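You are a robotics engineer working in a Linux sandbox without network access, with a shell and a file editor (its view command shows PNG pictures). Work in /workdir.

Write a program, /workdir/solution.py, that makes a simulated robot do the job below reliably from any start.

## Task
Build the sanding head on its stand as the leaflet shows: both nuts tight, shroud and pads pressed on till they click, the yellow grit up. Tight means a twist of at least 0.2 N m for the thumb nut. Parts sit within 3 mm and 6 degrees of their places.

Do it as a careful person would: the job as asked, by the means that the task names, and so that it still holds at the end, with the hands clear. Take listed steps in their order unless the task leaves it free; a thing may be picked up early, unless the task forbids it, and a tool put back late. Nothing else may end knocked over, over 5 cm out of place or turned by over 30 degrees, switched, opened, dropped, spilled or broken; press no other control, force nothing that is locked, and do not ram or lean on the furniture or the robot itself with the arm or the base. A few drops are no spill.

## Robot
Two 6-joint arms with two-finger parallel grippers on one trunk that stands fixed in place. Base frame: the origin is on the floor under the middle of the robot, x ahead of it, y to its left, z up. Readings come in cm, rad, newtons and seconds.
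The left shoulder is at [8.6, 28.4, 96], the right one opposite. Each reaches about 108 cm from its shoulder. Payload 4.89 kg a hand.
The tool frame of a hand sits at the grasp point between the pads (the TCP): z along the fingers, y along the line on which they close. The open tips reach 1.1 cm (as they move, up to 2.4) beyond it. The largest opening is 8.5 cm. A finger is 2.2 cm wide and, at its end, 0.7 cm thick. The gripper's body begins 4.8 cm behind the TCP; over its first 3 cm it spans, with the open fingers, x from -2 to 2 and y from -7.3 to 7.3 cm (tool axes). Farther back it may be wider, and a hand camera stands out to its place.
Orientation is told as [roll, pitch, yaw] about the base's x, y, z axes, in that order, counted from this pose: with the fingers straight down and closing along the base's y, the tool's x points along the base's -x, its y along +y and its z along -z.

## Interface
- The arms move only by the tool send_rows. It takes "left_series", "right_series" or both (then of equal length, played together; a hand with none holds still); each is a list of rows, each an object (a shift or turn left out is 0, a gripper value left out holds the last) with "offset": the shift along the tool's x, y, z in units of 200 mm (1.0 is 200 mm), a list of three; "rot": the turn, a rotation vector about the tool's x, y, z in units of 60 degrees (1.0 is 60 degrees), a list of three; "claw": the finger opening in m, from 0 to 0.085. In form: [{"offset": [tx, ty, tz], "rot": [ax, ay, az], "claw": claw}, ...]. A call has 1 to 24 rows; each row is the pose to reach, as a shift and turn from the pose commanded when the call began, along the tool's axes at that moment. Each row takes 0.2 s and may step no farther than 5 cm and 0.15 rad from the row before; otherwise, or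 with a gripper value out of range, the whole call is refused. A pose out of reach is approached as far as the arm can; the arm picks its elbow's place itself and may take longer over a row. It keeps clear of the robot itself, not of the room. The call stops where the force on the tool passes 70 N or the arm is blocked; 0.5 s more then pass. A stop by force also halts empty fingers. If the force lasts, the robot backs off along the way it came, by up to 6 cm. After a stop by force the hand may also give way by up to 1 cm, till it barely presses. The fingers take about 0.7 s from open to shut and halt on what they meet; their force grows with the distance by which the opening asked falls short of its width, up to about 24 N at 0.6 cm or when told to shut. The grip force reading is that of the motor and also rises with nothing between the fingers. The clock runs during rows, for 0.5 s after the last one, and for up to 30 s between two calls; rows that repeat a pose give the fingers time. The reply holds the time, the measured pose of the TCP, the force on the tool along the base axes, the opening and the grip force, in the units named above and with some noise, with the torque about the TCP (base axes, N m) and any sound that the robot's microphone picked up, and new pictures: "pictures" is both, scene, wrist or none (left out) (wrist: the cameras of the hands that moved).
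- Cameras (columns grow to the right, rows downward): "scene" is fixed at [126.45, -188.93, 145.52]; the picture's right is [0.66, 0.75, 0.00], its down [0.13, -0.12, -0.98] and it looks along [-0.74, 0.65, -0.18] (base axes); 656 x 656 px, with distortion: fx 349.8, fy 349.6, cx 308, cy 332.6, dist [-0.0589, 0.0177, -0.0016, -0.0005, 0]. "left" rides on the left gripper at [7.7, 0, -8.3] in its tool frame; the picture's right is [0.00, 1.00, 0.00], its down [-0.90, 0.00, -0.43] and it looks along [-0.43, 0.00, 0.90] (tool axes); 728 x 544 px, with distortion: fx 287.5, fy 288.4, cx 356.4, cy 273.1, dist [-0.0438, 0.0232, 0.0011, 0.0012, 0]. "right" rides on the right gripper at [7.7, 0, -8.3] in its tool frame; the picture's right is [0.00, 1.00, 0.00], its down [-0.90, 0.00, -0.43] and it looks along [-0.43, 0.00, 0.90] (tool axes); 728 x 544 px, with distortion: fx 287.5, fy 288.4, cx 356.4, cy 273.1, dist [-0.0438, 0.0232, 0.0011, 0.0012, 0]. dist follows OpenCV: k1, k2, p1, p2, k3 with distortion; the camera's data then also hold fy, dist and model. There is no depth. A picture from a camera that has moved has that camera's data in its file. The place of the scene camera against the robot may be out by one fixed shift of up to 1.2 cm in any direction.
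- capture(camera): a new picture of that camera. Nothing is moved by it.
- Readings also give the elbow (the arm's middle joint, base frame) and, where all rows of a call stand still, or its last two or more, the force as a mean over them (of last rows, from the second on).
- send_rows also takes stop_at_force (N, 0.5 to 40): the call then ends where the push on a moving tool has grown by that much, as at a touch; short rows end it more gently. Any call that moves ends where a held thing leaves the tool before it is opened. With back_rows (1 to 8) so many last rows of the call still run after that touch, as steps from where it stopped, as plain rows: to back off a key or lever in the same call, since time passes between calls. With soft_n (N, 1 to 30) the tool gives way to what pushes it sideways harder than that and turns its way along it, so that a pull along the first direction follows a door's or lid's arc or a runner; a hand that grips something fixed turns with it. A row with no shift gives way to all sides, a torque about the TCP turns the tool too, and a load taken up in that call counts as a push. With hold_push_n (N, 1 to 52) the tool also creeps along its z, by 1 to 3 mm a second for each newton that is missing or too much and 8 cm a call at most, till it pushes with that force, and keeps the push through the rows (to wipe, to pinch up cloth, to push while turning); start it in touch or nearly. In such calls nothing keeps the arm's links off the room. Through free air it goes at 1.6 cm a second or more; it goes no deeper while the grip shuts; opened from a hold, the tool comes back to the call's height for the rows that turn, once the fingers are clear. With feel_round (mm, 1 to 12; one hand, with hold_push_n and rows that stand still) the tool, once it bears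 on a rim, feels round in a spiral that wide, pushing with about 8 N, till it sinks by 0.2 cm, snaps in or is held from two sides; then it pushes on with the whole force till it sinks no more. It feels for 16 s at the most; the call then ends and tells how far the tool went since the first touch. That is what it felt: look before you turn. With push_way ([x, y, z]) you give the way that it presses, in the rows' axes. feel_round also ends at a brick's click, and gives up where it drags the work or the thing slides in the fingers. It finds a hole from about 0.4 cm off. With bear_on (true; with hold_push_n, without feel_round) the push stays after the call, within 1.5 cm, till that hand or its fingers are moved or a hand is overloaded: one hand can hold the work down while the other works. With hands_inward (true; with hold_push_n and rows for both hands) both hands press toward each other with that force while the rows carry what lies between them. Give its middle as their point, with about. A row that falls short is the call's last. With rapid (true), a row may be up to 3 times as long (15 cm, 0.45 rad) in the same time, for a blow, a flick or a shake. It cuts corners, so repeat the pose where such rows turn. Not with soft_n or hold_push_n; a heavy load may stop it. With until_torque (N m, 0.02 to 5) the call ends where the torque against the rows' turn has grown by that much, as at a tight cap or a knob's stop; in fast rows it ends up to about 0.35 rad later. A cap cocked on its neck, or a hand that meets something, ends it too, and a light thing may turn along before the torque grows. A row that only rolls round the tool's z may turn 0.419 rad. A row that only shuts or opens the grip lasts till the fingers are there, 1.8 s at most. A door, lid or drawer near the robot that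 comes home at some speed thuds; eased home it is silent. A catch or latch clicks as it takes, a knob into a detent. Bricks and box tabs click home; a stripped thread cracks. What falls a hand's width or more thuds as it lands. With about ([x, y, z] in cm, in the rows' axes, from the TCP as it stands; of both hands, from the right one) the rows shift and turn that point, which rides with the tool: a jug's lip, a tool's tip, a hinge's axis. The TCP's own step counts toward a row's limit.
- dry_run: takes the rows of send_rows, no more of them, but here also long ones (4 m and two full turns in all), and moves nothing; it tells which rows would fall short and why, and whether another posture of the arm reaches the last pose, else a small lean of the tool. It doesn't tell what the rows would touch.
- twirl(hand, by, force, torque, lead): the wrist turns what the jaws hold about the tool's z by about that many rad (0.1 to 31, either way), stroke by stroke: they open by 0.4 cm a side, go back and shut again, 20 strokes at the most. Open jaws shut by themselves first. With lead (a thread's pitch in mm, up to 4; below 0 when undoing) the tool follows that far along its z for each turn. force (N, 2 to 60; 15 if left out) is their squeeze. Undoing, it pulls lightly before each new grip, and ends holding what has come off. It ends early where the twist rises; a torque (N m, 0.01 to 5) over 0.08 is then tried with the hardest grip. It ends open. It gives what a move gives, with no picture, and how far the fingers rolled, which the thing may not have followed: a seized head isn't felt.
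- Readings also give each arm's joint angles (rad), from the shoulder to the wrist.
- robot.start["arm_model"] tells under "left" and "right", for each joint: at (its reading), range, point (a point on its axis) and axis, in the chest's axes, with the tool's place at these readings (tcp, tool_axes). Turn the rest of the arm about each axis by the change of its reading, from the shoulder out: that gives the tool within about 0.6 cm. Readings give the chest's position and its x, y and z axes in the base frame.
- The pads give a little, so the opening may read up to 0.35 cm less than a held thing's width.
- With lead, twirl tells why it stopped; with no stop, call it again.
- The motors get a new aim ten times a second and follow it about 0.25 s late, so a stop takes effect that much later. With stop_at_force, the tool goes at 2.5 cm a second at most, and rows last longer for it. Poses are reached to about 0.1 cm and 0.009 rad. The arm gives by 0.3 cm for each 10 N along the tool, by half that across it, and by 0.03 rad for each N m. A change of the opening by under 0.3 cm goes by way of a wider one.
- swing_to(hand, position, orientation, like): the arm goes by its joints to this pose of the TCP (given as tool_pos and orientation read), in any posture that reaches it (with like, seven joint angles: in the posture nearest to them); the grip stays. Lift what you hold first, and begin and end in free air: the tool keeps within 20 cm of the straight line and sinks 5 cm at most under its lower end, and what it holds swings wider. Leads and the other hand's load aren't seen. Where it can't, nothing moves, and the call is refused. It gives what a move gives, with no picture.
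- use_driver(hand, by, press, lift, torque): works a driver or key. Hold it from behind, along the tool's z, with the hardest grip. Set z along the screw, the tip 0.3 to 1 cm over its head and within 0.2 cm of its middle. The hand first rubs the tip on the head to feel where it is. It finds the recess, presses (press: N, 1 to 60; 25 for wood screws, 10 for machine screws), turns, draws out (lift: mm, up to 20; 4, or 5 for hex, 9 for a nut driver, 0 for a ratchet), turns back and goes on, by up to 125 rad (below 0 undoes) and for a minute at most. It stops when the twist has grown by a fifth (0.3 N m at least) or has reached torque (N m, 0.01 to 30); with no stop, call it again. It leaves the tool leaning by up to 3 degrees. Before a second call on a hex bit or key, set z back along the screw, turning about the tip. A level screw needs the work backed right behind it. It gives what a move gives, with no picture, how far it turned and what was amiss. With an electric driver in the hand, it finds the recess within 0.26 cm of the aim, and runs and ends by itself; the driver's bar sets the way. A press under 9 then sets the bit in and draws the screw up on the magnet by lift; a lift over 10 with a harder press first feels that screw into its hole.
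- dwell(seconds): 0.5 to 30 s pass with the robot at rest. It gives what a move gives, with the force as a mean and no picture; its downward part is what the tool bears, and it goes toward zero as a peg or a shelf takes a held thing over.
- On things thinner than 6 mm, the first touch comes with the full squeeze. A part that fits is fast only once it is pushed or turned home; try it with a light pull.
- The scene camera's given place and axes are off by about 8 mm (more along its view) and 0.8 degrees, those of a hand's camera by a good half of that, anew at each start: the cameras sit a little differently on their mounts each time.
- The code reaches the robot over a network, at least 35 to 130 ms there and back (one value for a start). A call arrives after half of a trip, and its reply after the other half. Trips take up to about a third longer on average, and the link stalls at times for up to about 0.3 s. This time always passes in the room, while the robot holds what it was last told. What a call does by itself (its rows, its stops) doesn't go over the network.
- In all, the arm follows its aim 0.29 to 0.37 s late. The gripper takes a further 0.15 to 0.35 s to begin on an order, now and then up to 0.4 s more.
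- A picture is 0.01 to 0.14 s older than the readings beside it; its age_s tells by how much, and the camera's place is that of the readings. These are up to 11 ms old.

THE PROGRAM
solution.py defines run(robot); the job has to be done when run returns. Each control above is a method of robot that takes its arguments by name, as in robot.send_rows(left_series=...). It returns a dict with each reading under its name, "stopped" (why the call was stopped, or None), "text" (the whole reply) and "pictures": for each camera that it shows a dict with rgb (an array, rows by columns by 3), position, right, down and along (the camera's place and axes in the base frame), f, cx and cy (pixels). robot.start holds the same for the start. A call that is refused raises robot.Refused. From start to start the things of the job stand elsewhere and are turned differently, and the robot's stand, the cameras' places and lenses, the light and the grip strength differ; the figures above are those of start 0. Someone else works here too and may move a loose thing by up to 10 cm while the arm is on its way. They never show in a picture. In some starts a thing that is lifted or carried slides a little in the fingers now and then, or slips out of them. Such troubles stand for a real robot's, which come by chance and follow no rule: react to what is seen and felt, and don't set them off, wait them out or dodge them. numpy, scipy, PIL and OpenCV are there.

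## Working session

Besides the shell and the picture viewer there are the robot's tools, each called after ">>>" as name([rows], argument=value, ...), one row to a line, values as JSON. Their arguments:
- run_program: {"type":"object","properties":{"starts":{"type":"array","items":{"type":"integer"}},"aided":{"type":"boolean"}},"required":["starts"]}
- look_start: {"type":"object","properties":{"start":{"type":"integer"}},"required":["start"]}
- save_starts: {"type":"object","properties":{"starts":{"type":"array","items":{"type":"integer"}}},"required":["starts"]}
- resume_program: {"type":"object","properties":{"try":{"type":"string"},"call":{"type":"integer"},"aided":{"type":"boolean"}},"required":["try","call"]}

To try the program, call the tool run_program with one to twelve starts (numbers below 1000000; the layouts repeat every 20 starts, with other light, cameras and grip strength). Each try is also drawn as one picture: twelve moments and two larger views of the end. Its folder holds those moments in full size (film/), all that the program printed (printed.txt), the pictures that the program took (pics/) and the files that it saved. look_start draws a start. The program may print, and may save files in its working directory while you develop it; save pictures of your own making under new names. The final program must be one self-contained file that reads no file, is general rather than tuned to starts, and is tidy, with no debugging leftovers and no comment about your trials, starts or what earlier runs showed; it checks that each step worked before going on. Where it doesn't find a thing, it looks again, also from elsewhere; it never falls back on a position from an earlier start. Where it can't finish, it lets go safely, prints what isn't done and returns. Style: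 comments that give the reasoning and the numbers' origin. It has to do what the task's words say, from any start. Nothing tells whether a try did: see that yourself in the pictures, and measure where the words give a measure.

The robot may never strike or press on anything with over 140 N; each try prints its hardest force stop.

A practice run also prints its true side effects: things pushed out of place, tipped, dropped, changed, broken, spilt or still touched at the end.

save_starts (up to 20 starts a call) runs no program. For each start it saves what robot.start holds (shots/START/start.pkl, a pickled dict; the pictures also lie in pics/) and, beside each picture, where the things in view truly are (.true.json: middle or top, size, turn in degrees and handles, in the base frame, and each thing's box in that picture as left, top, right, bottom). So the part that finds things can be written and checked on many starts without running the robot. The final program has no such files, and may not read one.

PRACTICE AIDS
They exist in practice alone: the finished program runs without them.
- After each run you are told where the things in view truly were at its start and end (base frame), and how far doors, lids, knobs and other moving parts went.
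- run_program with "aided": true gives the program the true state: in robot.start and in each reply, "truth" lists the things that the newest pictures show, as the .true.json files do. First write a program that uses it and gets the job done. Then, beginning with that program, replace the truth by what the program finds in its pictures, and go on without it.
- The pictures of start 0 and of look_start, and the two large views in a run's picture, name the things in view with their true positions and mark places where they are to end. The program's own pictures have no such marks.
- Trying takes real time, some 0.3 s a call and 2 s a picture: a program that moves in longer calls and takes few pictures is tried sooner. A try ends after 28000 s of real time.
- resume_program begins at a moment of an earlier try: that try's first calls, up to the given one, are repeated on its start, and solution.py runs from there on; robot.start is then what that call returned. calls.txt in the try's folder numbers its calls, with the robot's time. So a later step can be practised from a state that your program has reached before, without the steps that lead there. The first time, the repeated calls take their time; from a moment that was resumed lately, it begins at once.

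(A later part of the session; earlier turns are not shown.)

```bash
cd /workdir; cat src/10_geometry.py src/20_shapes.py
```

```text
import collections
import contextlib
import functools
import itertools

import cv2
import numpy as np
from scipy import ndimage
from scipy.spatial.transform import Rotation

# ----------------------------------------------------------------------------------------------
# Geometry. Lengths are cm and angles rad; a pose is a 4 x 4 matrix.
# ----------------------------------------------------------------------------------------------

UP = np.array([0.0, 0.0, 1.0])
FINGERS_DOWN = np.diag([-1.0, 1.0, -1.0])  # the tool's axes at the orientation [0, 0, 0]
HANDS = ("left", "right")


def unit(v):
    return np.asarray(v, float) / (np.linalg.norm(v) + 1e-12)


def turn(vector):
    return cv2.Rodrigues(np.asarray(vector, float))[0]


def turn_vector(matrix):
    return Rotation.from_matrix(matrix[:3, :3]).as_rotvec()


def pose(rotation=np.eye(3), place=(0, 0, 0)):
    result = np.eye(4)
    result[:3, :3], result[:3, 3] = rotation, place
    return result


def shift(x, y, z):
    return pose(place=(x, y, z))


def spin(angle):
    return pose(turn(UP * angle))


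def inverse(a):
    return pose(a[:3, :3].T, -a[:3, :3].T @ a[:3, 3])


def carry(a, points):
    return np.asarray(points, float) @ a[:3, :3].T + a[:3, 3]


def moved(a, by):
    return pose(a[:3, :3], a[:3, 3] + by)


def nudged(a, step):
    """The pose after a shift step[:3] and a turn step[3:], both in its own axes."""
    return a @ pose(turn(step[3:]), step[:3])


def angle_between(a, b):
    return float(np.arccos(np.clip(unit(a) @ unit(b), -1, 1)))


def turn_onto(a, b):
    """The shortest turn that takes the direction a to b."""
    axis = np.cross(a, b)
    if np.linalg.norm(axis) < 1e-9:
        axis = np.cross(a, [0.6, 0.8, 0.01])
    return turn(unit(axis) * angle_between(a, b))


def heading(a):
    return float(np.arctan2(a[1, 0], a[0, 0]))


def lean(a):
    return angle_between(a[:3, 2], UP)


def gap_between(a, b):
    """Distance and angle between two poses."""
    return np.linalg.norm(a[:3, 3] - b[:3, 3]), np.linalg.norm(turn_vector(a[:3, :3].T @ b[:3, :3]))


def between(a, b, part):
    rotation = a[:3, :3] @ turn(part * turn_vector(a[:3, :3].T @ b[:3, :3]))
    return pose(rotation, a[:3, 3] + part * (b[:3, 3] - a[:3, 3]))


class Box:
    """It lies between two corners, in axes that are turned about z by `angle`."""

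    def __init__(self, low, high, angle=0.0):
        self.low, self.high, self.axes = np.array(low, float), np.array(high, float), turn(UP * angle)

    def span(self, origins, ways, grow):
        """Where rays enter and leave the solid, which is grown by `grow` all round."""
        origins, ways = origins @ self.axes, ways @ self.axes
        ways = np.where(np.abs(ways) < 1e-9, 1e-9, ways)
        a, b = (self.low - grow - origins) / ways, (self.high + grow - origins) / ways
        return np.minimum(a, b).max(1), np.maximum(a, b).min(1)

    def distance(self, points):
        out = np.abs(points @ self.axes - (self.low + self.high) / 2) - (self.high - self.low) / 2
        return np.linalg.norm(np.maximum(out, 0), axis=-1) + np.minimum(out.max(-1), 0)

    def surface(self, pitch):
        axes = [np.linspace(a, b, int(np.ceil((b - a) / pitch)) + 1) for a, b in zip(self.low, self.high)]
        grid = np.stack(np.meshgrid(*axes), -1).reshape(-1, 3) @ self.axes.T
        return grid[self.distance(grid) > -1e-6]


class Cylinder:
    """Its axis is parallel to z and passes through (x, 0)."""

    def __init__(self, radius, bottom, top, x=0.0):
        self.radius, self.bottom, self.top, self.axis = radius, bottom, top, np.array([x, 0.0])

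    def span(self, origins, ways, grow):
        o, w = origins[:, :2] - self.axis, ways[:, :2]
        a, b = (w * w).sum(1) + 1e-12, (o * w).sum(1)
        square = b * b - a * ((o * o).sum(1) - (self.radius + grow) ** 2)
        root = np.where(square > 0, np.sqrt(np.abs(square)), -1e3)
        rise = np.where(np.abs(ways[:, 2]) < 1e-9, 1e-9, ways[:, 2])
        low, high = (self.bottom - grow - origins[:, 2]) / rise, (self.top + grow - origins[:, 2]) / rise
        return (np.maximum((-b - root) / a, np.minimum(low, high)),
                np.minimum((-b + root) / a, np.maximum(low, high)))

    def distance(self, points):
        side = np.linalg.norm(points[..., :2] - self.axis, axis=-1) - self.radius
        end = np.maximum(self.bottom - points[..., 2], points[..., 2] - self.top)
        return np.hypot(np.maximum(side, 0), np.maximum(end, 0)) + np.minimum(np.maximum(side, end), 0)

    def surface(self, pitch):
        angles = np.linspace(0, 2 * np.pi, 4 * int(np.ceil(1.6 * self.radius / pitch) + 1), endpoint=False)
        heights = np.linspace(self.bottom, self.top, int(np.ceil((self.top - self.bottom) / pitch)) + 1)
        return np.array([[self.axis[0] + self.radius * np.cos(a), self.radius * np.sin(a), z]
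                         for a in angles for z in heights])


# ----------------------------------------------------------------------------------------------
# The things of the job. Outer sizes are those of the kit; the details were measured in close-up
# pictures. Each shape has its origin under its middle and z up, as it sits in the finished head.
# ----------------------------------------------------------------------------------------------

def slab(length, width, bottom, top):
    return Box((-length / 2, -width / 2, bottom), (length / 2, width / 2, top))


def both(radius, bottom, top, x):
    return [Cylinder(radius, bottom, top, side * x) for side in (1, -1)]


def line_samples(a, b, pitch, faces):
    """Rows of point, direction, the normals of the two faces that meet there, and the length stood for."""
    length = np.linalg.norm(b - a)
    count = max(2, int(round(length / pitch)))
    points = a + (np.arange(count)[:, None] + 0.5) / count * (b - a)
    return np.c_[points, np.tile(np.r_[unit(b - a), np.ravel(faces), length / count], (count, 1))]


def edge_samples(solid, pitch, hollow=False):
    if isinstance(solid, Box):
        corners = np.array(list(itertools.product(*zip(solid.low, solid.high))))
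        return [line_samples(solid.axes @ a, solid.axes @ b, pitch, (solid.axes * np.where(a == solid.low, -1, 1)).T[a == b])
                for a, b in itertools.combinations(corners, 2) if (a != b).sum() == 1]
    length = 2 * np.pi * solid.radius
    count = max(12, int(round(length / pitch)))
    angles = np.arange(count) * 2 * np.pi / count
    radial = np.c_[np.cos(angles), np.sin(angles), np.zeros(count)]
    return [np.c_[np.r_[solid.axis, z] + solid.radius * radial, np.cross(UP, radial), -radial if hollow else radial,
                  np.tile(np.r_[end, length / count], (count, 1))] for z, end in ((solid.bottom, -UP), (solid.top, UP))]


class Shape:
    """Solids with their colours, and the holes through them.

    `round` shapes look alike however they are turned about z, the others after half a turn.
    `either_way` shapes are the same upside down. `marks` are the colours to search it by.
    """

    def __init__(self, name, coloured, holes=(), pitch=0.5, bevel=0.0, round=False, either_way=False, hull=None,
                 marks=None):
        self.name, self.holes, self.pitch, self.bevel = name, list(holes), pitch, bevel
        self.round, self.either_way = round, either_way
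        self.solids = [solid for _, solids in coloured for solid in solids]
        self.colours = [colour for colour, solids in coloured for _ in solids]
        self.hull, self.marks = hull or self.solids, marks or self.colours
        self.skin = np.vstack([solid.surface(2 * pitch) for solid in self.hull])
        self.height = self.skin[:, 2].max()
        self.middle = (self.skin.min(0) + self.skin.max(0)) / 2
        self.reach = np.linalg.norm(self.skin - self.middle, axis=1).max()
        self.edges = np.vstack([samples for solid in self.solids + self.holes
                                for samples in edge_samples(solid, pitch, solid in self.holes)])

    def core(self):
        """Points spread through the shape's material."""
        points = np.vstack([solid.surface(self.pitch) for solid, colour in zip(self.solids, self.colours)
                            if colour in self.marks])
        points = points[np.random.default_rng(0).permutation(len(points))[:80]]
        return points if self.holes and self.round else self.middle + 0.9 * (points - self.middle)

    def halo(self, rotation):
        """Points that ring the turned shape as it is seen from above, a little way off it."""
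        points = np.random.default_rng(0).uniform(self.skin.min(0) - 2, self.skin.max(0) + 2, (3000, 3))
        points = points[np.abs(self.distance(points) - 0.9 - 0.04 * self.reach) < 0.3]
        upward = np.tile(rotation[2], (len(points), 1))
        spans = [solid.span(points, upward, 0.6) for solid in self.hull]
        return points[~np.any([leave > enter for enter, leave in spans], axis=0)][:60]

    def outline(self, eye):
        """The edges that show from `eye`, as rows of point, direction, length and weight.

        A rounded edge shows a little inside the sharp one. Creases between two lit faces are
        blurred by their rounding and count less than contours; at a grazing face they are left out.
        """
        samples = [self.edges]
        for solid in self.solids:
            if isinstance(solid, Cylinder) and solid.top - solid.bottom > 0.6:
                way = eye[:2] - solid.axis
                if np.hypot(*way) > 1.5 * solid.radius:
                    half = np.arccos(solid.radius / np.hypot(*way))
                    for angle in np.arctan2(way[1], way[0]) + np.array([half, -half]):
                        radial = np.array([np.cos(angle), np.sin(angle), 0])
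                        foot = np.r_[solid.axis, 0] + solid.radius * radial
                        samples.append(line_samples(foot + UP * solid.bottom, foot + UP * solid.top, self.pitch,
                                                    (radial, np.zeros(3))))
        samples = np.vstack(samples)
        points, along, first, second, lengths = np.split(samples[~self.hides(samples[:, :3], eye, -0.02)],
                                                         (3, 6, 9, 12), axis=1)
        across = np.cross(along, eye - points)
        across /= np.linalg.norm(across, axis=1, keepdims=True) + 1e-9
        sight, corner = np.cross(across, along), first + second
        facing = np.minimum((first * sight).sum(1), (second * sight).sum(1))[:, None]
        across *= np.sign((across * corner).sum(1, keepdims=True))
        points = points + self.bevel * (np.where(facing > 0.01, corner / np.sqrt(2), across) - corner)
        weights = np.where(facing > 0.01, 0.3, 1)
        return np.c_[points, along, lengths, weights][(facing[:, 0] <= 0.01) | (facing[:, 0] > 0.25)]

    def hides(self, points, eye, grow):
        """Which points the shape hides from `eye` (all in its own frame)."""
        ways = eye - points
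        hidden = np.zeros(len(points), bool)
        bores = [hole.span(points, ways, 0.03) for hole in self.holes]
        for solid in self.solids:
            enter, leave = solid.span(points, ways, grow)
            enter, leave = np.maximum(enter, 0), np.minimum(leave, 1)
            blocked = leave > enter
            for bore_enter, bore_leave in bores:
                blocked &= (bore_enter > enter) | (bore_leave < leave)
            hidden |= blocked
        return hidden

    def cast(self, eye, rays):
        """For each ray from `eye`: how far along it the shape is met, and which solid (-1 for none)."""
        origins = np.broadcast_to(eye, rays.shape)
        depth, met = np.full(len(rays), np.inf), np.full(len(rays), -1)
        bores = [hole.span(origins, rays, 0.01) for hole in self.holes]
        for index, solid in enumerate(self.solids):
            enter, leave = solid.span(origins, rays, 0)
            for bore_enter, bore_leave in bores:
                enter = np.where((bore_enter <= enter) & (enter < bore_leave), bore_leave, enter)
            nearer = (0 < enter) & (enter < leave) & (enter < depth)
            depth[nearer], met[nearer] = enter[nearer], index
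        return depth, met

    def distance(self, points):
        return np.min([solid.distance(points) for solid in self.hull], axis=0)


STUD = 6.5  # from the head's axis to each stud
STAND = Shape("stand", [("slate", [slab(17, 10, 0, 1.15)]),
                        ("metal", [Cylinder(3.18, 1.15, 3.95)] + both(0.39, 3.95, 5.0, 1.8))], bevel=0.3, marks=["slate"])
PLATE = Shape("adapter plate", [("metal", [slab(16, 5, 0, 1.2)] + both(0.38, 1.2, 5.7, STUD))],
              both(0.45, 0, 1.2, 1.8))
BUFFER = Shape("rubber buffer", [("orange", [Cylinder(1.09, 0, 2.2)])], [Cylinder(0.46, 0, 2.2)],
               pitch=0.2, bevel=0.06, round=True, either_way=True)
MOTOR = Shape("air motor", [("dark", [slab(16, 3.6, 1.8, 2.6), Cylinder(2.88, 0, 7.25)]),
                            ("metal", [Cylinder(2.66, 7.25, 7.8), Cylinder(0.8, 7.8, 9.85),
                                       slab(1.25, 0.5, 9.85, 10.8)])], both(0.49, 1.8, 2.6, STUD))
NUT = Shape("thumb nut", [("brass", [Cylinder(1.245, 0.55, 1.6), Cylinder(0.85, 0, 0.55)])], [Cylinder(0.43, 0, 1.6)],
            pitch=0.2, round=True)
BLADES = [Box((1.18, -0.08, 0.2), (2.27, 0.08, 1.3), angle) for angle in np.arange(12) * np.pi / 6]
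FAN = Shape("dust fan", [("metal", [Cylinder(2.27, 0, 0.2), Cylinder(1.18, 0.2, 1.3), *BLADES])],
            [Cylinder(0.85, 0, 1.3)], pitch=0.35, round=True, hull=[Cylinder(2.28, 0, 1.3)])
SHROUD = Shape("dust shroud", [("navy", [Cylinder(2.95, 0, 2.6)])], [Cylinder(2.74, 0, 2.6)],
               pitch=0.35, round=True, either_way=True)
BACKING = Shape("backing pad", [("red", [slab(10, 5.8, 0, 1.15)]), ("dark", [slab(10, 5.8, 1.15, 1.5)])])
ABRASIVE = Shape("abrasive pad", [("metal", [slab(9.8, 5.6, 0, 0.9)]), ("yellow", [slab(10, 5.8, 0.9, 1.0)])])

BOARD_THICKNESS = 1.2
BOARD = Shape("board", [("wood", [slab(58, 26, -BOARD_THICKNESS, 0)])], pitch=2)  # in the stand's first pose
BOARD_WITH_MARGIN = Shape("board", [("wood", [slab(58.6, 26.6, -BOARD_THICKNESS, 0)])], pitch=2)
# The leaflet is an A3 card that leans back on a prop; its origin is the middle of its lower edge.
LEAFLET_LEAN = pose(turn([np.radians(60), 0, 0]), (0, 0, 0.6))  # from the bench's top
LEAFLET = Shape("leaflet", [("paper", [Box((-21, 0, -0.1), (21, 29.7, 0))])], pitch=1.5,
                hull=[Box((-21, 0, -0.7), (21, 30, 0)), Box((-21, 8, -8), (21, 26, 0))])
LEAFLET_ANYWHERE = Shape("leaflet", [("paper", [Box((-45, 0, -8), (45, 30, 0))])], pitch=4)  # shunned till it is found
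LEAFLET_FOOT = Shape("leaflet", [("paper", [Box((-21, 0, -0.1), (21, 5, 0))])], pitch=1.0)  # the part seen against wood


def tip_reach(opening):
    """How far the fingertips reach beyond the TCP: they swing on 5.75 cm links, 1.1 cm when fully open."""
    return np.sqrt(5.75 ** 2 - (opening / 2 - 0.55) ** 2) - 3.3


def hand_at(opening):
    return hand_shape(round(float(opening), 1))


@functools.lru_cache(maxsize=None)
def hand_shape(opening):
    """The gripper in its tool frame, measured in side views from the other hand's camera."""
    inner, tip = opening / 2, tip_reach(opening)
    solids = [Box((-1.5, -2.4, -6.3), (1.5, 2.4, -4.8)), Box((-2.0, -4.2, -10), (2.0, 4.2, -6.3))]
    unseen = [Cylinder(3.9, -20, -10), Box((3, -1.5, -12.5), (9.7, 1.5, -8.45)), Box((-5.6, -1.5, -12), (-3, 1.5, -8.2))]
    knuckle = (inner + 2.5, tip - 5.0)
    middle = (0.5 * knuckle[0] + 3.1, tip - 7.2)
    for depth, y0, y1, z0, z1 in ((1.1, inner, inner + 0.7, tip - 3.8, tip),
                                  (0.8, inner + 0.7, inner + 1.35, tip - 3.8, tip - 0.6),
                                  (1.4, inner, inner + 1.6, tip - 5.9, tip - 3.7),
                                  (0.9, inner + 1.6, knuckle[0] + 0.65, tip - 6, tip - 4.35),
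                                  (1.95, min(inner, 0.5 * inner + 0.4), inner + 1.2, -7.7, tip - 5.3),
                                  (0.9, inner + 1.2, max(middle[0], knuckle[0]) + 0.8, tip - 7.6, tip - 6),
                                  (0.9, 2, 7.0, tip - 10.2, tip - 7.6)):
        solids += [Box((-depth, y0, z0), (depth, y1, z1)), Box((-depth, -y1, z0), (depth, -y0, z1))]
    return Shape("hand", [("dark", solids)], pitch=0.9, hull=solids + unseen)


class Thing:
    """A shape with its pose in the base frame."""

    def __init__(self, shape, at, quality=1.0):
        self.shape, self.at, self.quality = shape, at, quality

    @property
    def middle(self):
        return carry(self.at, self.shape.middle)

    def turned(self, rotation, by=(0, 0, 0)):
        """Its pose after a turn about its middle and a shift, both in the base axes."""
        return pose(rotation, self.middle - rotation @ self.middle + by) @ self.at

    def distance(self, points):
        return self.shape.distance(carry(inverse(self.at), points))
```

```bash
cd /workdir; cat src/35_bench.py
```

```text
# ----------------------------------------------------------------------------------------------
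# What is known about the bench
# ----------------------------------------------------------------------------------------------

# Listed by how sure their colours are, so that the sure ones can hide or rule out the others.
KIT = (ABRASIVE, SHROUD, BUFFER, BUFFER, NUT, NUT, MOTOR, PLATE, BACKING, FAN)
# Right fits mostly agree to 0.5 or more with their pictures, wrong ones to 0.3 at the most.
SURE, LIKELY = 0.5, 0.33


def find_stand(views):
    """The stand anywhere within reach, on a bench of any usual height, or None."""
    grid = Grid(views, np.eye(4), (20, -60, 60), (110, 60, 96), 1.0)
    places = grid.propose(STAND, rest_turns(STAND)[:12], np.arange(62, 90, 2))
    stand = best_of(settle(guess, views, [], (5, 5, 5, 1e-4, 1e-4, 0.5)) for place in places[:4] for guess in place)
    if stand is None or stand.quality < 0.2:  # the cameras aren't calibrated yet
        return None
    if stand.at[:2, 1] @ stand.at[:2, 3] < 0:  # let its y point away from the robot
        stand.at = stand.at @ spin(np.pi)
    return stand


class Bench:
    """The stand on its board, the leaflet behind it, the loose parts and those already fitted."""

    def __init__(self, stand):
        self.stand, self.board = stand, Thing(BOARD, stand.at)
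        self.height = stand.at[2, 3] - BOARD_THICKNESS
        self.leaflet, self.loose, self.fitted = None, [], []

    @property
    def head(self):
        return [self.stand, *self.fitted]

    def things(self, but=None):
        return [thing for thing in (*self.head, self.leaflet, *self.loose) if thing and thing is not but]

    def locate_leaflet(self, views):
        grid = Grid(views, self.board.at, (-48, 5, -2), (48, 45, 6), 0.7)
        turns = [turn(UP * angle) @ LEAFLET_LEAN[:3, :3] for angle in np.radians(np.arange(-24, 25, 4))]
        foot = self.height + LEAFLET_LEAN[2, 3]
        places = grid.propose(LEAFLET_FOOT, turns, [foot - self.board.at[2, 3]])
        # Its foot tells little about where along its length it stands, so several places are tried.
        guesses = [guess.at @ shift(x, 0, 0) for place in places[:2] for guess in place for x in (-4, 0, 4)]
        fits = [recognise(Thing(LEAFLET, moved(at, UP * (foot - at[2, 3]))), views, [], (3, 3, 0, 0, 0, 0.08), SLIDING)
                for at in guesses]
        return best_of(fit for fit in fits if fit.quality > LIKELY)

    def possible(self, thing, others):
        """Whether the thing neither sinks into anything nor floats; the abrasive pad lies 0.8 cm up on risers."""
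        points = carry(thing.at, np.vstack([thing.shape.skin, thing.shape.middle]))
        gap = min(points[:, 2].min() - self.height, *(other.distance(points).min() for other in (self.board, *others)))
        apart = all(np.linalg.norm(other.middle - thing.middle) > 1 for other in others if other.shape is thing.shape)
        return apart and -0.5 < gap < (1.3 if thing.shape is ABRASIVE else 0.6)

    def flattened(self, thing, views, others):
        """The thing lying flat on the bench, the board or the risers, if that explains the views as well."""
        if thing.shape.either_way and thing.at[2, 2] < 0:
            thing.at = thing.at @ pose(turn([np.pi, 0, 0]), UP * thing.shape.height)
        axis = thing.at[:3, 2] * np.sign(thing.at[2, 2])
        if axis[2] < 0.93:
            return thing
        flat = Thing(thing.shape, thing.turned(turn_onto(axis, UP)))
        bottom = carry(flat.at, flat.shape.skin)[:, 2].min()
        levels = self.height + BOARD_THICKNESS + np.array([-BOARD_THICKNESS, 0, 0.8][:3 if flat.shape is ABRASIVE else 2])
        for level in levels[np.argsort(np.abs(levels - bottom))[:2]]:
            guess = Thing(flat.shape, moved(flat.at, UP * (level - bottom)))
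            if abs(level - bottom) < 1 and self.possible(guess, others):
                fit = recognise(guess, views, others, (0.5, 0.5, 0, 0, 0, 0.27), SLIDING)
                if fit.quality > 0.9 * thing.quality and self.possible(fit, others):
                    return fit
        return thing

    def reconsidered(self, thing, views, others):
        """A round part has much the same outline every way up, so standing on either end gets a try too."""
        fits = [thing]
        for way in (UP, -UP)[:thing.shape.round * (1 if thing.shape.either_way else 2)]:
            if angle_between(thing.at[:3, 2], way) > 0.5:
                guess = Thing(thing.shape, thing.turned(turn_onto(thing.at[:3, 2], way)))
                fits.append(self.flattened(recognise(guess, views, others), views, others))
        return best_of(fit for fit in fits if fit is thing or self.possible(fit, others))

    def search(self, shape, grid, views, levels):
        """The best fit for one more part of this shape, or None."""
        others, fits, guesses = self.things(), [], []
        places = [place for place in grid.propose(shape, rest_turns(shape), levels, others)
                  if all(other.distance(place[0].middle[None])[0] > -0.3 for other in others)]
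        for place in places[:16]:
            shown = best_views(place[0], views, others, 2)
            for guess in place:
                guess.quality *= sum(colour_agreement(view, guess, others) for view in shown)
            guesses += place
        for guess in sorted(guesses, key=lambda guess: -guess.quality)[:12]:
            # A sure fit ends the search, but the other ways up at its place still get their turn.
            if not fits or best_of(fits).quality < SURE or best_of(fits).distance(guess.middle[None])[0] < 0.5:
                fit = recognise(guess, views, others)
                if fit.quality > 0.25:
                    fits.append(self.flattened(fit, views, others))
                fits = [fit for fit in fits if fit.quality > LIKELY and self.possible(fit, others)]
        return self.reconsidered(best_of(fits), views, others) if fits else None

    def missing(self):
        shapes = list(KIT)
        for thing in self.fitted + self.loose:
            shapes.remove(thing.shape)
        return shapes

    def take_stock(self, views):
        """Strike off the parts that the views show to be gone, and search them for all that are missing."""
        for part in list(self.loose):
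            others = self.things(but=part)
            shown = [view for view in views if view.shows(carry(part.at, part.shape.core), others).mean() > 0.8]
            if shown and max(agreement(part, [view], others) for view in shown) < 0.2:
                self.loose.remove(part)
        # A part that has fallen may also lie somewhere on the head.
        top = max(thing.at[2, 3] + thing.shape.height for thing in self.head) - self.board.at[2, 3]
        for low, high, levels in (((-52, -26, -2), (50, 30, 13), (-BOARD_THICKNESS, 0, 1)),
                                  ((-14, -11, 0), (14, 11, top + 11), np.arange(1.2, top + 0.5))):
            grid = Grid(views, self.board.at, low, high, 0.5) if self.missing() else None
            for shape in self.missing():
                part = self.search(shape, grid, views, levels)
                if part:
                    self.loose.append(part)

    def confirm(self, part, views):
        """Refit a loose part in close views. Tells whether the last of them still shows it there."""
        others = self.things(but=part)
        if len(views) == 1:  # one view tells height and lean poorly
            fit = recognise(part, views, others, (0.8, 0.8, 0, 0, 0, 0.27), SLIDING)
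        else:
            fit = recognise(part, views, others, (0.8, 0.8, 0.4, 0.15, 0.15, 0.27), (1, 1, 0.4, 0.15, 0.15, 0.3))
            fit = self.reconsidered(self.flattened(fit, views, others), views, others)
        there = min(fit.quality, agreement(fit, views[-1:], others) + 0.05) > LIKELY
        if there:
            part.at, part.quality = fit.at, fit.quality
        return there

    def measure_head(self, views, held=(), motion=np.eye(4)):
        """Refit the stand and the parts on it, which have play. Tells whether the views show them there."""
        others = [self.leaflet, *self.loose, *held]
        fits = adjust([Thing(thing.shape, motion @ thing.at) for thing in self.head], views,
                      (0.1, 0.1, 1e-3, 1e-4, 1e-4, 0.02), FINE, others)
        # The parts shade and hide each other, so only their edges count. By chance, a third are found at most.
        due, found = np.sum([edge_support(view, fit, others + [other for other in fits if other is not fit])
                             for view in views for fit in fits], axis=0)
        if found < 0.42 * due:
            return False
        for thing, fit in zip(self.head, fits):
            thing.at = fit.at
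        return True

    def find_head(self, views, held=()):
        """Search for the stand within 12 cm of where it was, and take it that its parts have gone along."""
        grid = Grid(views, self.stand.at, (-22, -22, -1), (22, 22, 6), 0.6)
        for place in grid.propose(STAND, rest_turns(STAND)[:12], [0])[:3]:
            for guess in place:
                guess.at[2, 3] = self.stand.at[2, 3]
                at = recognise(guess, views, held, (1.5, 1.5, 0, 0, 0, 0.2), SLIDING).at
                at = at if at[:2, 0] @ self.stand.at[:2, 0] > 0 else at @ spin(np.pi)
                if self.measure_head(views, held, at @ inverse(self.stand.at)):
                    return True
        return False
```

```bash
cd /workdir; cat src/30_vision.py
```

```text
# ----------------------------------------------------------------------------------------------
# Pictures: colours, edges, and fitting shapes to them
# ----------------------------------------------------------------------------------------------

TINTS = ("wood", "metal", "dark", "slate", "navy", "yellow", "brass", "orange", "red", "glare", "unknown")
UNKNOWN = TINTS.index("unknown")
# How well each tint in a picture suits a surface of some colour; shade and glare shift them.
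SUITS = {"metal": {"metal": 1, "glare": 1, "dark": 0.7, "slate": 0.5, "unknown": 0.4}, "dark": {"dark": 1, "metal": 0.3},
         "brass": {"brass": 1, "glare": 0.9, "yellow": 0.6}, "yellow": {"yellow": 1, "glare": 0.5},
         "orange": {"orange": 1, "red": 0.4}, "red": {"red": 1, "dark": 0.6}, "slate": {"slate": 1},
         "navy": {"navy": 1, "dark": 0.5}, "paper": {**dict.fromkeys(TINTS[1:], 0.4), "metal": 1, "glare": 1}}


def suitability(*colours):
    return np.array([max(SUITS[colour].get(tint, 0) for colour in colours) for tint in TINTS], np.float32)


def camera_pose(picture):
    axes = np.c_[picture["right"], picture["down"], picture["along"]]
    return pose(Rotation.from_matrix(axes).as_matrix(), picture["position"])


class Camera:
    """A hand's camera: its mount as given, and what is learnt about its true seat and its colour cast."""

    def __init__(self, picture, tool):
        self.mount = inverse(tool) @ camera_pose(picture)
        self.correction = np.zeros(6)
        self.wood_hues = []


class View:
    """A picture with the state of the hand that took it."""

    def __init__(self, camera, picture, opening):
        self.camera, self.picture, self.hand = camera, picture, hand_at(opening)
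        self.given = camera_pose(picture)
        self.tool = self.given @ inverse(camera.mount)
        self.smooth = cv2.GaussianBlur(picture["rgb"].astype(np.float32), (0, 0), 0.7)
        self.size = np.array(self.smooth.shape[1::-1])
        self.tints = self._classify()
        self.covered = self.mask([Thing(self.hand, self.tool)], 15)  # the camera's mount may be off by 0.7 cm

    @property
    def at(self):
        return nudged(self.given, self.camera.correction)

    def ridges(self):
        """The strength of edges, for normals in eight directions, less that of edges across them."""
        right, down = (cv2.Sobel(self.smooth, cv2.CV_32F, *order, scale=1 / 8) for order in ((1, 0), (0, 1)))
        slopes = np.array([np.linalg.norm(np.cos(a) * right + np.sin(a) * down, axis=2) for a in np.arange(8) * np.pi / 8])
        strength = np.sqrt(np.clip(slopes - np.roll(slopes, 4, axis=0), 0, 25) / 25)
        return np.array([255 * cv2.GaussianBlur(layer, (0, 0), 0.8) for layer in strength], np.uint8)

    def _classify(self):
        """Each pixel's tint, from its log colour ratios against those of the bench's wood.

        That takes out the light and the camera's cast. Against wood, grey lies at (-0.1, 0.26),
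        slate at (-0.18, 0.37), navy at (-0.1, 0.6), grit at (0.07, -0.27), brass at (0.15, -0.75),
        the buffers' orange at (0.4, -0.65) and the pad's red at (0.6, 0).
        """
        light = np.log(self.smooth + 8)
        hue = light[..., ::2] - light[..., 1:2]
        # The wood is the warmest hue that fills a good part of the picture; floor and paper are cooler.
        sample = hue[::3, ::3].reshape(-1, 2)
        counts, reds, blues = np.histogram2d(*sample.T, bins=(50, 80), range=((-0.1, 0.4), (-0.8, 0)))
        counts = ndimage.uniform_filter(ndimage.gaussian_filter(counts, 1), 7) * 49 / len(sample)
        peaks = np.argwhere((counts == ndimage.maximum_filter(counts, 11)) & (counts >= min(0.06, counts.max())))
        peak = peaks[peaks[:, 1].argmin()]
        self.camera.wood_hues.append((reds[peak[0]] + 0.005, blues[peak[1]] + 0.005))
        red, blue = np.moveaxis(hue - np.median(self.camera.wood_hues, axis=0), -1, 0)
        wood = (np.abs(red) < 0.04) & (np.abs(blue) < 0.08)
        bright = light[..., 1] - np.median(light[..., 1][wood] if wood.any() else light[..., 1])
        warmth, strength = np.degrees(np.arctan2(red, -blue)), np.hypot(red, blue)
        rules = {"glare": self.smooth[..., :2].min(2) > 246, "red": (red > 0.2) & (warmth > 55),
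                 "orange": (strength > 0.25) & (warmth > 19) & (warmth <= 55),
                 "brass": blue < -0.4, "yellow": blue < -0.15, "navy": blue > 0.46,
                 "slate": (blue > 0.3) & (red < -0.14), "dark": (bright < -0.55) & (blue > 0.08) | (bright < -1.2),
                 "metal": blue > 0.09}
        tints = np.select(list(rules.values()), [TINTS.index(name) for name in rules], 0).astype(np.uint8)
        # Beyond the bench's outline, bare metal can't be told from the grey floor.
        bench = np.zeros_like(tints)
        top = cv2.findNonZero(cv2.morphologyEx((wood & (bright > -0.6)).astype(np.uint8), cv2.MORPH_OPEN, np.ones((9, 9))))
        if top is not None:
            cv2.fillConvexPoly(bench, cv2.convexHull(top), 1)
        tints[(bench == 0) & (tints == TINTS.index("metal"))] = UNKNOWN
        return tints

    def mask(self, things, border):
        """The pixels that these things cover, and `border` more all round."""
        mask = np.zeros(self.tints.shape, np.uint8)
        for thing in things:
            for solid in thing.shape.hull:
                pixels, local = self.project(carry(thing.at, solid.surface(2 * thing.shape.pitch)))
                pixels = pixels[(local[:, 2] > 2) & (np.abs(pixels) < 2000).all(1)]
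                if len(pixels) > 2:
                    cv2.fillConvexPoly(mask, cv2.convexHull(pixels.astype(np.int32)), 1)
        return cv2.dilate(mask, np.ones((2 * border + 1, 2 * border + 1), np.uint8)) > 0

    def project(self, points):
        """Pixels of these points, and the points in the camera's frame."""
        local = carry(inverse(self.at), points)
        depth = np.maximum(local[:, 2], 0.1)
        x, y = local[:, 0] / depth, local[:, 1] / depth
        k1, k2, p1, p2, k3 = self.picture["dist"]
        r2 = np.minimum(x * x + y * y, 3.0)  # the lens's formula doesn't hold far outside the picture
        gain = 1 + r2 * (k1 + r2 * (k2 + r2 * k3))
        column = self.picture["f"] * (x * gain + 2 * p1 * x * y + p2 * (r2 + 2 * x * x)) + self.picture["cx"]
        row = self.picture["fy"] * (y * gain + p1 * (r2 + 2 * y * y) + 2 * p2 * x * y) + self.picture["cy"]
        return np.c_[column, row], local

    def rays(self, pixels):
        picture = self.picture
        matrix = np.array([[picture["f"], 0, picture["cx"]], [0, picture["fy"], picture["cy"]], [0, 0, 1]])
        flat = cv2.undistortPoints(pixels[:, None].astype(float), matrix, np.array(picture["dist"]))[:, 0]
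        return np.c_[flat, np.ones(len(flat))] @ self.at[:3, :3].T

    def lookup(self, image, pixels):
        column, row = np.moveaxis(np.clip(np.rint(pixels), 0, self.size - 1).astype(int), -1, 0)
        return image[row, column]

    def frames(self, pixels, local):
        return (local[:, 2] > 3) & (pixels > 2).all(1) & (pixels < self.size - 3).all(1)

    def shows(self, points, others=()):
        """Which points are in the picture and hidden neither by the hand nor by the other things."""
        pixels, local = self.project(points)
        seen = self.frames(pixels, local)
        eye = self.at[:3, 3]
        for thing in [Thing(self.hand, self.tool), *others]:
            if thing.shape is self.hand:
                test, grow = seen & self.lookup(self.covered, pixels), 0.1
            else:
                ways, offset = points - eye, thing.middle - eye
                aside = np.linalg.norm(np.cross(ways, offset), axis=1) / np.linalg.norm(ways, axis=1)
                test, grow = seen & (aside < thing.shape.reach), -0.04
            if test.any():
                back = inverse(thing.at)
                seen[test] = ~thing.shape.hides(carry(back, points[test]), carry(back, eye), grow)
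        return seen


class Edges:
    """The edges of a thing that one view shows, each sample with the nearest fitting edge in the picture."""

    def __init__(self, view, thing, others):
        self.view, self.shape = view, thing.shape
        samples = thing.shape.outline(carry(inverse(thing.at), view.at[:3, 3]))
        self.samples = samples[view.shows(carry(thing.at, samples[:, :3]), others)]
        self.suits = suitability(*thing.shape.colours)

    def match(self, at, radius):
        """Search `radius` pixels to either side of each sample."""
        view, points = self.view, self.samples[:, :3]
        pixels = view.project(carry(at, points))[0]
        along = (view.project(carry(at, points + 0.01 * self.samples[:, 3:6]))[0] - pixels) / 0.01
        stretch = np.linalg.norm(along, axis=1) + 1e-9
        along /= stretch[:, None]
        self.normals = np.c_[-along[:, 1], along[:, 0]]
        self.lengths = np.minimum(stretch * self.samples[:, 6], 8) * self.samples[:, 7]
        steps = np.arange(-radius - 1, radius + 1.01, 0.5)
        probes = pixels[:, None] + steps[:, None] * self.normals[:, None]
        profile = sum(cv2.remap(view.smooth, (probes + k * along[:, None]).astype(np.float32), None, cv2.INTER_CUBIC,
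                                borderMode=cv2.BORDER_REPLICATE) for k in (-1, 0, 1)) / 3
        slope = np.linalg.norm(profile[:, 2:] - profile[:, :-2], axis=2)
        before, peak, after = slope[:, :-2], slope[:, 1:-1], slope[:, 2:]
        # An edge of the thing has the thing's colour on one side at least. Beyond a slope of 20 grey
        # levels a pixel, a stronger edge is no likelier the right one; under 3 it is grain.
        sides = [self.suits[view.lookup(view.tints, probes[:, 2:-2] + k * self.normals[:, None])] for k in (-2, 2)]
        merit = ((peak >= before) & (peak > after) & (peak > 3)) * np.minimum(peak, 20) * (0.15 + np.maximum(*sides))
        best = np.arange(len(points)), (merit * np.exp(-(steps[2:-2] / radius) ** 2)).argmax(1)
        self.offsets = steps[2:-2][best[1]] + 0.25 * (before[best] - after[best]) / np.minimum(
            before[best] - 2 * peak[best] + after[best], -1e-6)
        self.trust = np.minimum(merit[best] / 12, 1)
        self.offsets[self.trust == 0] = 0
        self.targets = pixels + self.offsets[:, None] * self.normals

    def errors(self, at):
        """Errors in pixels, and their slopes by a shift of each point, in the camera's axes."""
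        pixels, local = self.view.project(carry(at, self.samples[:, :3]))
        slopes = np.c_[self.normals, -(self.normals * local[:, :2]).sum(1) / local[:, 2]]
        return ((pixels - self.targets) * self.normals).sum(1), slopes * self.view.picture["f"] / local[:, 2:], local


# How far a fit may move a thing from where it began: standard deviations of shift and turn.
FREE = (3, 3, 3, 0.5, 0.5, 0.5)
SLIDING = (3, 3, 1e-3, 1e-4, 1e-4, 0.5)
COARSE, FINE = (12, 9, 7, 5, 4, 3, 2, 2), (5, 3, 2, 2)


def adjust(things, views, slack, radii, others=(), axes=np.eye(3), cameras=()):
    """Fit the things' poses, and the mounts of `cameras`, to the edges in the views.

    `slack` holds in `axes` and about each thing's middle. Returns the fitted things.
    """
    fitted = [Thing(thing.shape, thing.at) for thing in things]
    spread = np.r_[np.broadcast_to(slack, (len(things), 6)).ravel(),
                   np.tile((0.6, 0.6, 0.6, 0.01, 0.01, 0.01), len(cameras))]
    state = np.r_[np.zeros(6 * len(things)), np.ravel([camera.correction for camera in cameras])]
    for index, radius in enumerate(radii):
        if index % 3 == 0:
            edges = [(i, Edges(view, thing, [*others, *fitted[:i], *fitted[i + 1:]]))
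                     for i, thing in enumerate(fitted) for view in views]
            edges = [(i, edge) for i, edge in edges if len(edge.samples) > 3]
        for i, edge in edges:
            edge.match(fitted[i].at, radius)
        for _ in range(2):
            normal, pull = np.diag(spread ** -2.0), -state / spread ** 2
            for i, edge in edges:
                errors, slopes, local = edge.errors(fitted[i].at)
                push = slopes @ edge.view.at[:3, :3].T @ axes
                arm = (carry(fitted[i].at, edge.samples[:, :3]) - fitted[i].middle) @ axes
                jacobian = np.zeros((len(errors), len(state)))
                jacobian[:, 6 * i:6 * i + 6] = np.c_[push, np.cross(arm, push)]
                if edge.view.camera in cameras:
                    first = 6 * (len(things) + cameras.index(edge.view.camera))
                    jacobian[:, first:first + 6] = -np.c_[slopes, np.cross(local, slopes)]
                # Each 8 pixels of edge count as one measurement, good to a quarter of the search radius.
                weights = edge.trust * edge.lengths / 8 / ((radius / 4) ** 2 + errors ** 2)
                normal += jacobian.T @ (jacobian * weights[:, None])
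                pull -= jacobian.T @ (weights * errors)
            step = np.linalg.solve(normal, pull)
            state += step
            for i, thing in enumerate(fitted):
                thing.at = thing.turned(turn(axes @ step[6 * i + 3:6 * i + 6]), axes @ step[6 * i:6 * i + 3])
            for i, camera in enumerate(cameras, len(things)):
                camera.correction = state[6 * i:6 * i + 6].copy()
    return fitted


def scan(thing, views, spread, others=(), axes=np.eye(3), tries=1500):
    """Search all round a rough pose for the one that lays the thing's edges best on those in the views.

    The edge fit alone would hang on the nearest edge. Poses are drawn within `spread`, and then
    ever more closely about the best of them.
    """
    random, seen = np.random.default_rng(0), []
    for view in views:
        edges = Edges(view, thing, others)
        if len(edges.samples) > 3:
            edges.match(thing.at, 2)
            picks = random.choice(len(edges.lengths), 90, p=edges.lengths / edges.lengths.sum())
            layers = np.rint(np.arctan2(*edges.normals[picks].T[::-1]) * 8 / np.pi).astype(int) % 8
            suits = 0.15 + cv2.dilate(edges.suits[view.tints], np.ones((5, 5)))
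            seen.append((view, carry(thing.at, edges.samples[picks, :3]) - thing.middle, layers, suits))
    best = np.zeros((1, 6))
    for part in (1, 0.45, 0.2, 0.08):
        steps = np.vstack([best, best[random.integers(len(best), size=tries)]
                           + part * random.uniform(-1, 1, (tries, 6)) * spread])
        turns = Rotation.from_rotvec(steps[:, 3:] @ axes.T).as_matrix()
        scores = np.zeros(len(steps))
        for view, arms, layers, suits in seen:
            points = arms @ turns.transpose(0, 2, 1) + (thing.middle + steps[:, :3] @ axes.T)[:, None]
            pixels = np.clip(np.rint(view.project(points.reshape(-1, 3))[0]), 0, view.size - 1).astype(int)
            columns, rows = pixels.T.reshape(2, len(steps), -1)
            scores += (view.ridges[layers, rows, columns] * suits[rows, columns]).sum(1)
        best = steps[np.argsort(-scores, kind="stable")[:20]]
    return Thing(thing.shape, thing.turned(turn(axes @ best[0, 3:]), axes @ best[0, :3]))


def colour_agreement(view, thing, others):
    """The share of the thing's pixels that have its colours, less a part of the share around it that do."""
    corners = view.project(carry(thing.at, thing.shape.skin))[0]
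    border = 4 + 0.04 * np.ptp(corners, axis=0).max()
    low, high = np.maximum(corners.min(0) - border, 0), np.minimum(corners.max(0) + border, view.size - 1)
    pixels = np.stack(np.meshgrid(*np.linspace(low, high, 36).T), -1).reshape(-1, 2)
    back, rays = inverse(thing.at), view.rays(pixels)
    depth, solid = thing.shape.cast(carry(back, view.at[:3, 3]), rays @ back[:3, :3].T)
    inside = solid >= 0
    if not inside.any():
        return 0.0
    around = ndimage.binary_dilation(inside.reshape(36, 36), iterations=3).ravel() & ~inside
    depth[~inside] = depth[inside].max() + 3
    seen = view.shows(view.at[:3, 3] + rays * depth[:, None], others)
    tints = view.lookup(view.tints, pixels)
    table = np.array([suitability(colour) for colour in thing.shape.colours])
    inside, around = inside & seen & (tints != UNKNOWN), around & seen & (tints != UNKNOWN)
    spill = table.max(0)[tints[around]].sum() / (around.sum() + 1)
    return table[solid[inside], tints[inside]].sum() / (inside.sum() + 1) - 0.4 * spill


def edge_support(view, thing, others):
    """How many pixels of the thing's edges the view should show, and how many it does show."""
    edges = Edges(view, thing, others)
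    if len(edges.samples) <= 3:
        return 0.0, 0.0
    edges.match(thing.at, 2)
    return edges.lengths.sum(), np.sqrt(edges.trust) * np.exp(-(edges.offsets / 1.5) ** 2) @ edges.lengths


def agreement(thing, views, others=()):
    """How well the views bear out that the thing is there: 0 to 1, from its edges and its colours."""
    total, score = 0.0, 0.0
    for view in views:
        due, found = edge_support(view, thing, others)
        if due:
            total, score = total + due, score + found * max(colour_agreement(view, thing, others), 0)
    return score / (total + 20)  # a few pixels of edge prove little


def best_views(thing, views, others=(), count=4):
    """The views that show most of the thing, and from differing sides."""
    points = carry(thing.at, thing.shape.core)
    sights = np.array([view.at[:3, 3] - thing.middle for view in views])
    worth = np.array([view.shows(points, others).mean() ** 2 for view in views]) / np.linalg.norm(sights, axis=1)
    chosen = []
    while len(chosen) < count and worth.max() > 0:
        best = worth.argmax()
        chosen.append(views[best])
        worth *= [min(0.3 + angle_between(sight, sights[best]), 1) for sight in sights]
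        worth[best] = 0
    return chosen


class Grid:
    """A block of space as voxels, each with the pixel at which each view would show it."""

    def __init__(self, views, frame, low, high, pitch):
        self.views, self.frame, self.low, self.pitch = views, frame, np.array(low, float), pitch
        self.counts = np.ceil((np.array(high) - self.low) / pitch).astype(int) + 1
        self.cells = np.indices(self.counts).reshape(3, -1).T
        points, self.pixels = carry(frame, self.low + pitch * self.cells), []
        for view in views:
            pixels, local = view.project(points)
            self.pixels.append(np.where(view.frames(pixels, local), np.rint(pixels) @ (1, view.size[0]), 0).astype(np.int32))

    def poll(self, colours, others):
        """For each voxel, how many views show one of the colours there, and how many have a say.

        Pixels that the hand covers have none, nor have those that a known thing accounts for.
        """
        votes, seen = np.zeros((2, len(self.cells)), np.float32)
        for view, pixels in zip(self.views, self.pixels):
            free = ~view.covered.ravel()
            for thing in others:
                taken = np.flatnonzero(view.mask([thing], 3))
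                free[taken[suitability(*thing.shape.colours)[view.tints.flat[taken]] > 0]] = False
            free[0] = False  # stands for all that is outside the picture
            votes += (suitability(*colours)[view.tints].ravel() * free)[pixels]
            seen += free[pixels]
        return votes, seen

    def propose(self, shape, turns, levels, others=()):
        """Poses at which the shape's volume has its colours in the views, and its surroundings don't.

        It is tried in each of `turns`, standing on each of the heights `levels`. The result has a
        list of guesses for each likely place, the likeliest first.
        """
        votes, seen = self.poll(shape.marks, others)
        columns = (votes > 0.55 * (seen + 0.15)).reshape(self.counts).any(2)
        columns = ndimage.maximum_filter(columns, 2 * int(min(shape.reach, 3) / self.pitch) + 1).ravel()
        strides = np.array([self.counts[1] * self.counts[2], self.counts[2], 1])

        def share(cells, offsets):
            spots = np.clip(cells[:, None] + offsets, 0, self.counts - 1) @ strides
            return votes[spots].sum(1) / (seen[spots].sum(1) + 0.15 * len(offsets))

        found = []
        for rotation in turns:
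            inner, outer = (np.rint((points - shape.middle) @ rotation.T / self.pitch).astype(int)
                            for points in (shape.core, shape.halo(rotation)))
            rise = -((shape.skin - shape.middle) @ rotation.T)[:, 2].min()
            for level in levels:
                layer = min(int(round((level + rise - self.low[2]) / self.pitch)), self.counts[2] - 1)
                cells = self.cells[layer::self.counts[2]][columns]
                cells = cells[share(cells, inner[::8]) > 0.35]
                scores = share(cells, inner) - share(cells, outer)
                found += [(scores[i], rotation, self.low + self.pitch * cells[i])
                          for i in np.argsort(-scores)[:100] if scores[i] > 0.15]
        places = []
        for score, rotation, middle in sorted(found, key=lambda item: -item[0]):
            near = [place for place in places if np.linalg.norm(place[0][2] - middle) < 1.5 + 0.6 * shape.reach]
            if not near:
                places.append([(score, rotation, middle)])
                continue
            # At each place, the best two headings for each way up are worth a fit.
            rivals = [turned for _, turned, _ in near[0] if abs(turned[2, 2] - rotation[2, 2]) < 0.1]
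            if len(rivals) < 2 and all(np.trace(turned.T @ rotation) < 2.8 for turned in rivals):
                near[0].append((score, rotation, middle))
        return [[Thing(shape, self.frame @ pose(rotation, middle - rotation @ shape.middle), score)
                 for score, rotation, middle in place] for place in places]


def rest_turns(shape):
    """The ways in which a part may lie: upright, on its side or upside down, at headings 15 degrees apart."""
    headings = [turn(UP * angle) for angle in np.arange(24) * np.pi / 12]
    on_end = headings[:1 if shape.round else 12]
    turns = on_end + [heading @ turn([np.pi / 2, 0, 0]) for heading in headings[:12 if shape.either_way else 24]]
    if shape.round:  # short enough to lean steeply on the board's edge
        turns += [heading @ turn([np.pi / 4, 0, 0]) for heading in headings[::2]]
    return turns if shape.either_way else turns + [heading @ turn([np.pi, 0, 0]) for heading in on_end]


def best_of(things):
    return max(things, key=lambda thing: thing.quality, default=None)


def rated(thing, views, others):
    shown = max((view.shows(carry(thing.at, thing.shape.core), others).mean() for view in views), default=0)
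    thing.quality = agreement(thing, views, others) * min(1.4 * shown, 1)
    return thing


def settle(guess, views, others, slack=FREE, axes=np.eye(3)):
    """Fit one thing from a guess, and rate the result."""
    # The search begins as wide as a guess may be off, but not so wide that it meets the far side's edge.
    thing, = adjust([guess], views, slack, np.geomspace(np.clip(1.5 * guess.shape.reach, 3, 10), 2, 7), others, axes)
    return rated(thing, views, others)


def recognise(guess, views, others, spread=(1, 1, 0.8, 0.3, 0.3, 0.27), slack=FREE, axes=np.eye(3)):
    """Fit one thing from a rough guess: directly, and by way of a scan."""
    views = best_views(guess, views, others, 3)
    direct = settle(guess, views, others, slack, axes)
    scanned, = adjust([scan(guess, views, spread, others, axes)], views, slack, FINE, others, axes)
    # Where the two are as good, the direct fit has the better claim: it has stayed nearer to the guess.
    return scanned if rated(scanned, views, others).quality > 1.04 * direct.quality else direct
```

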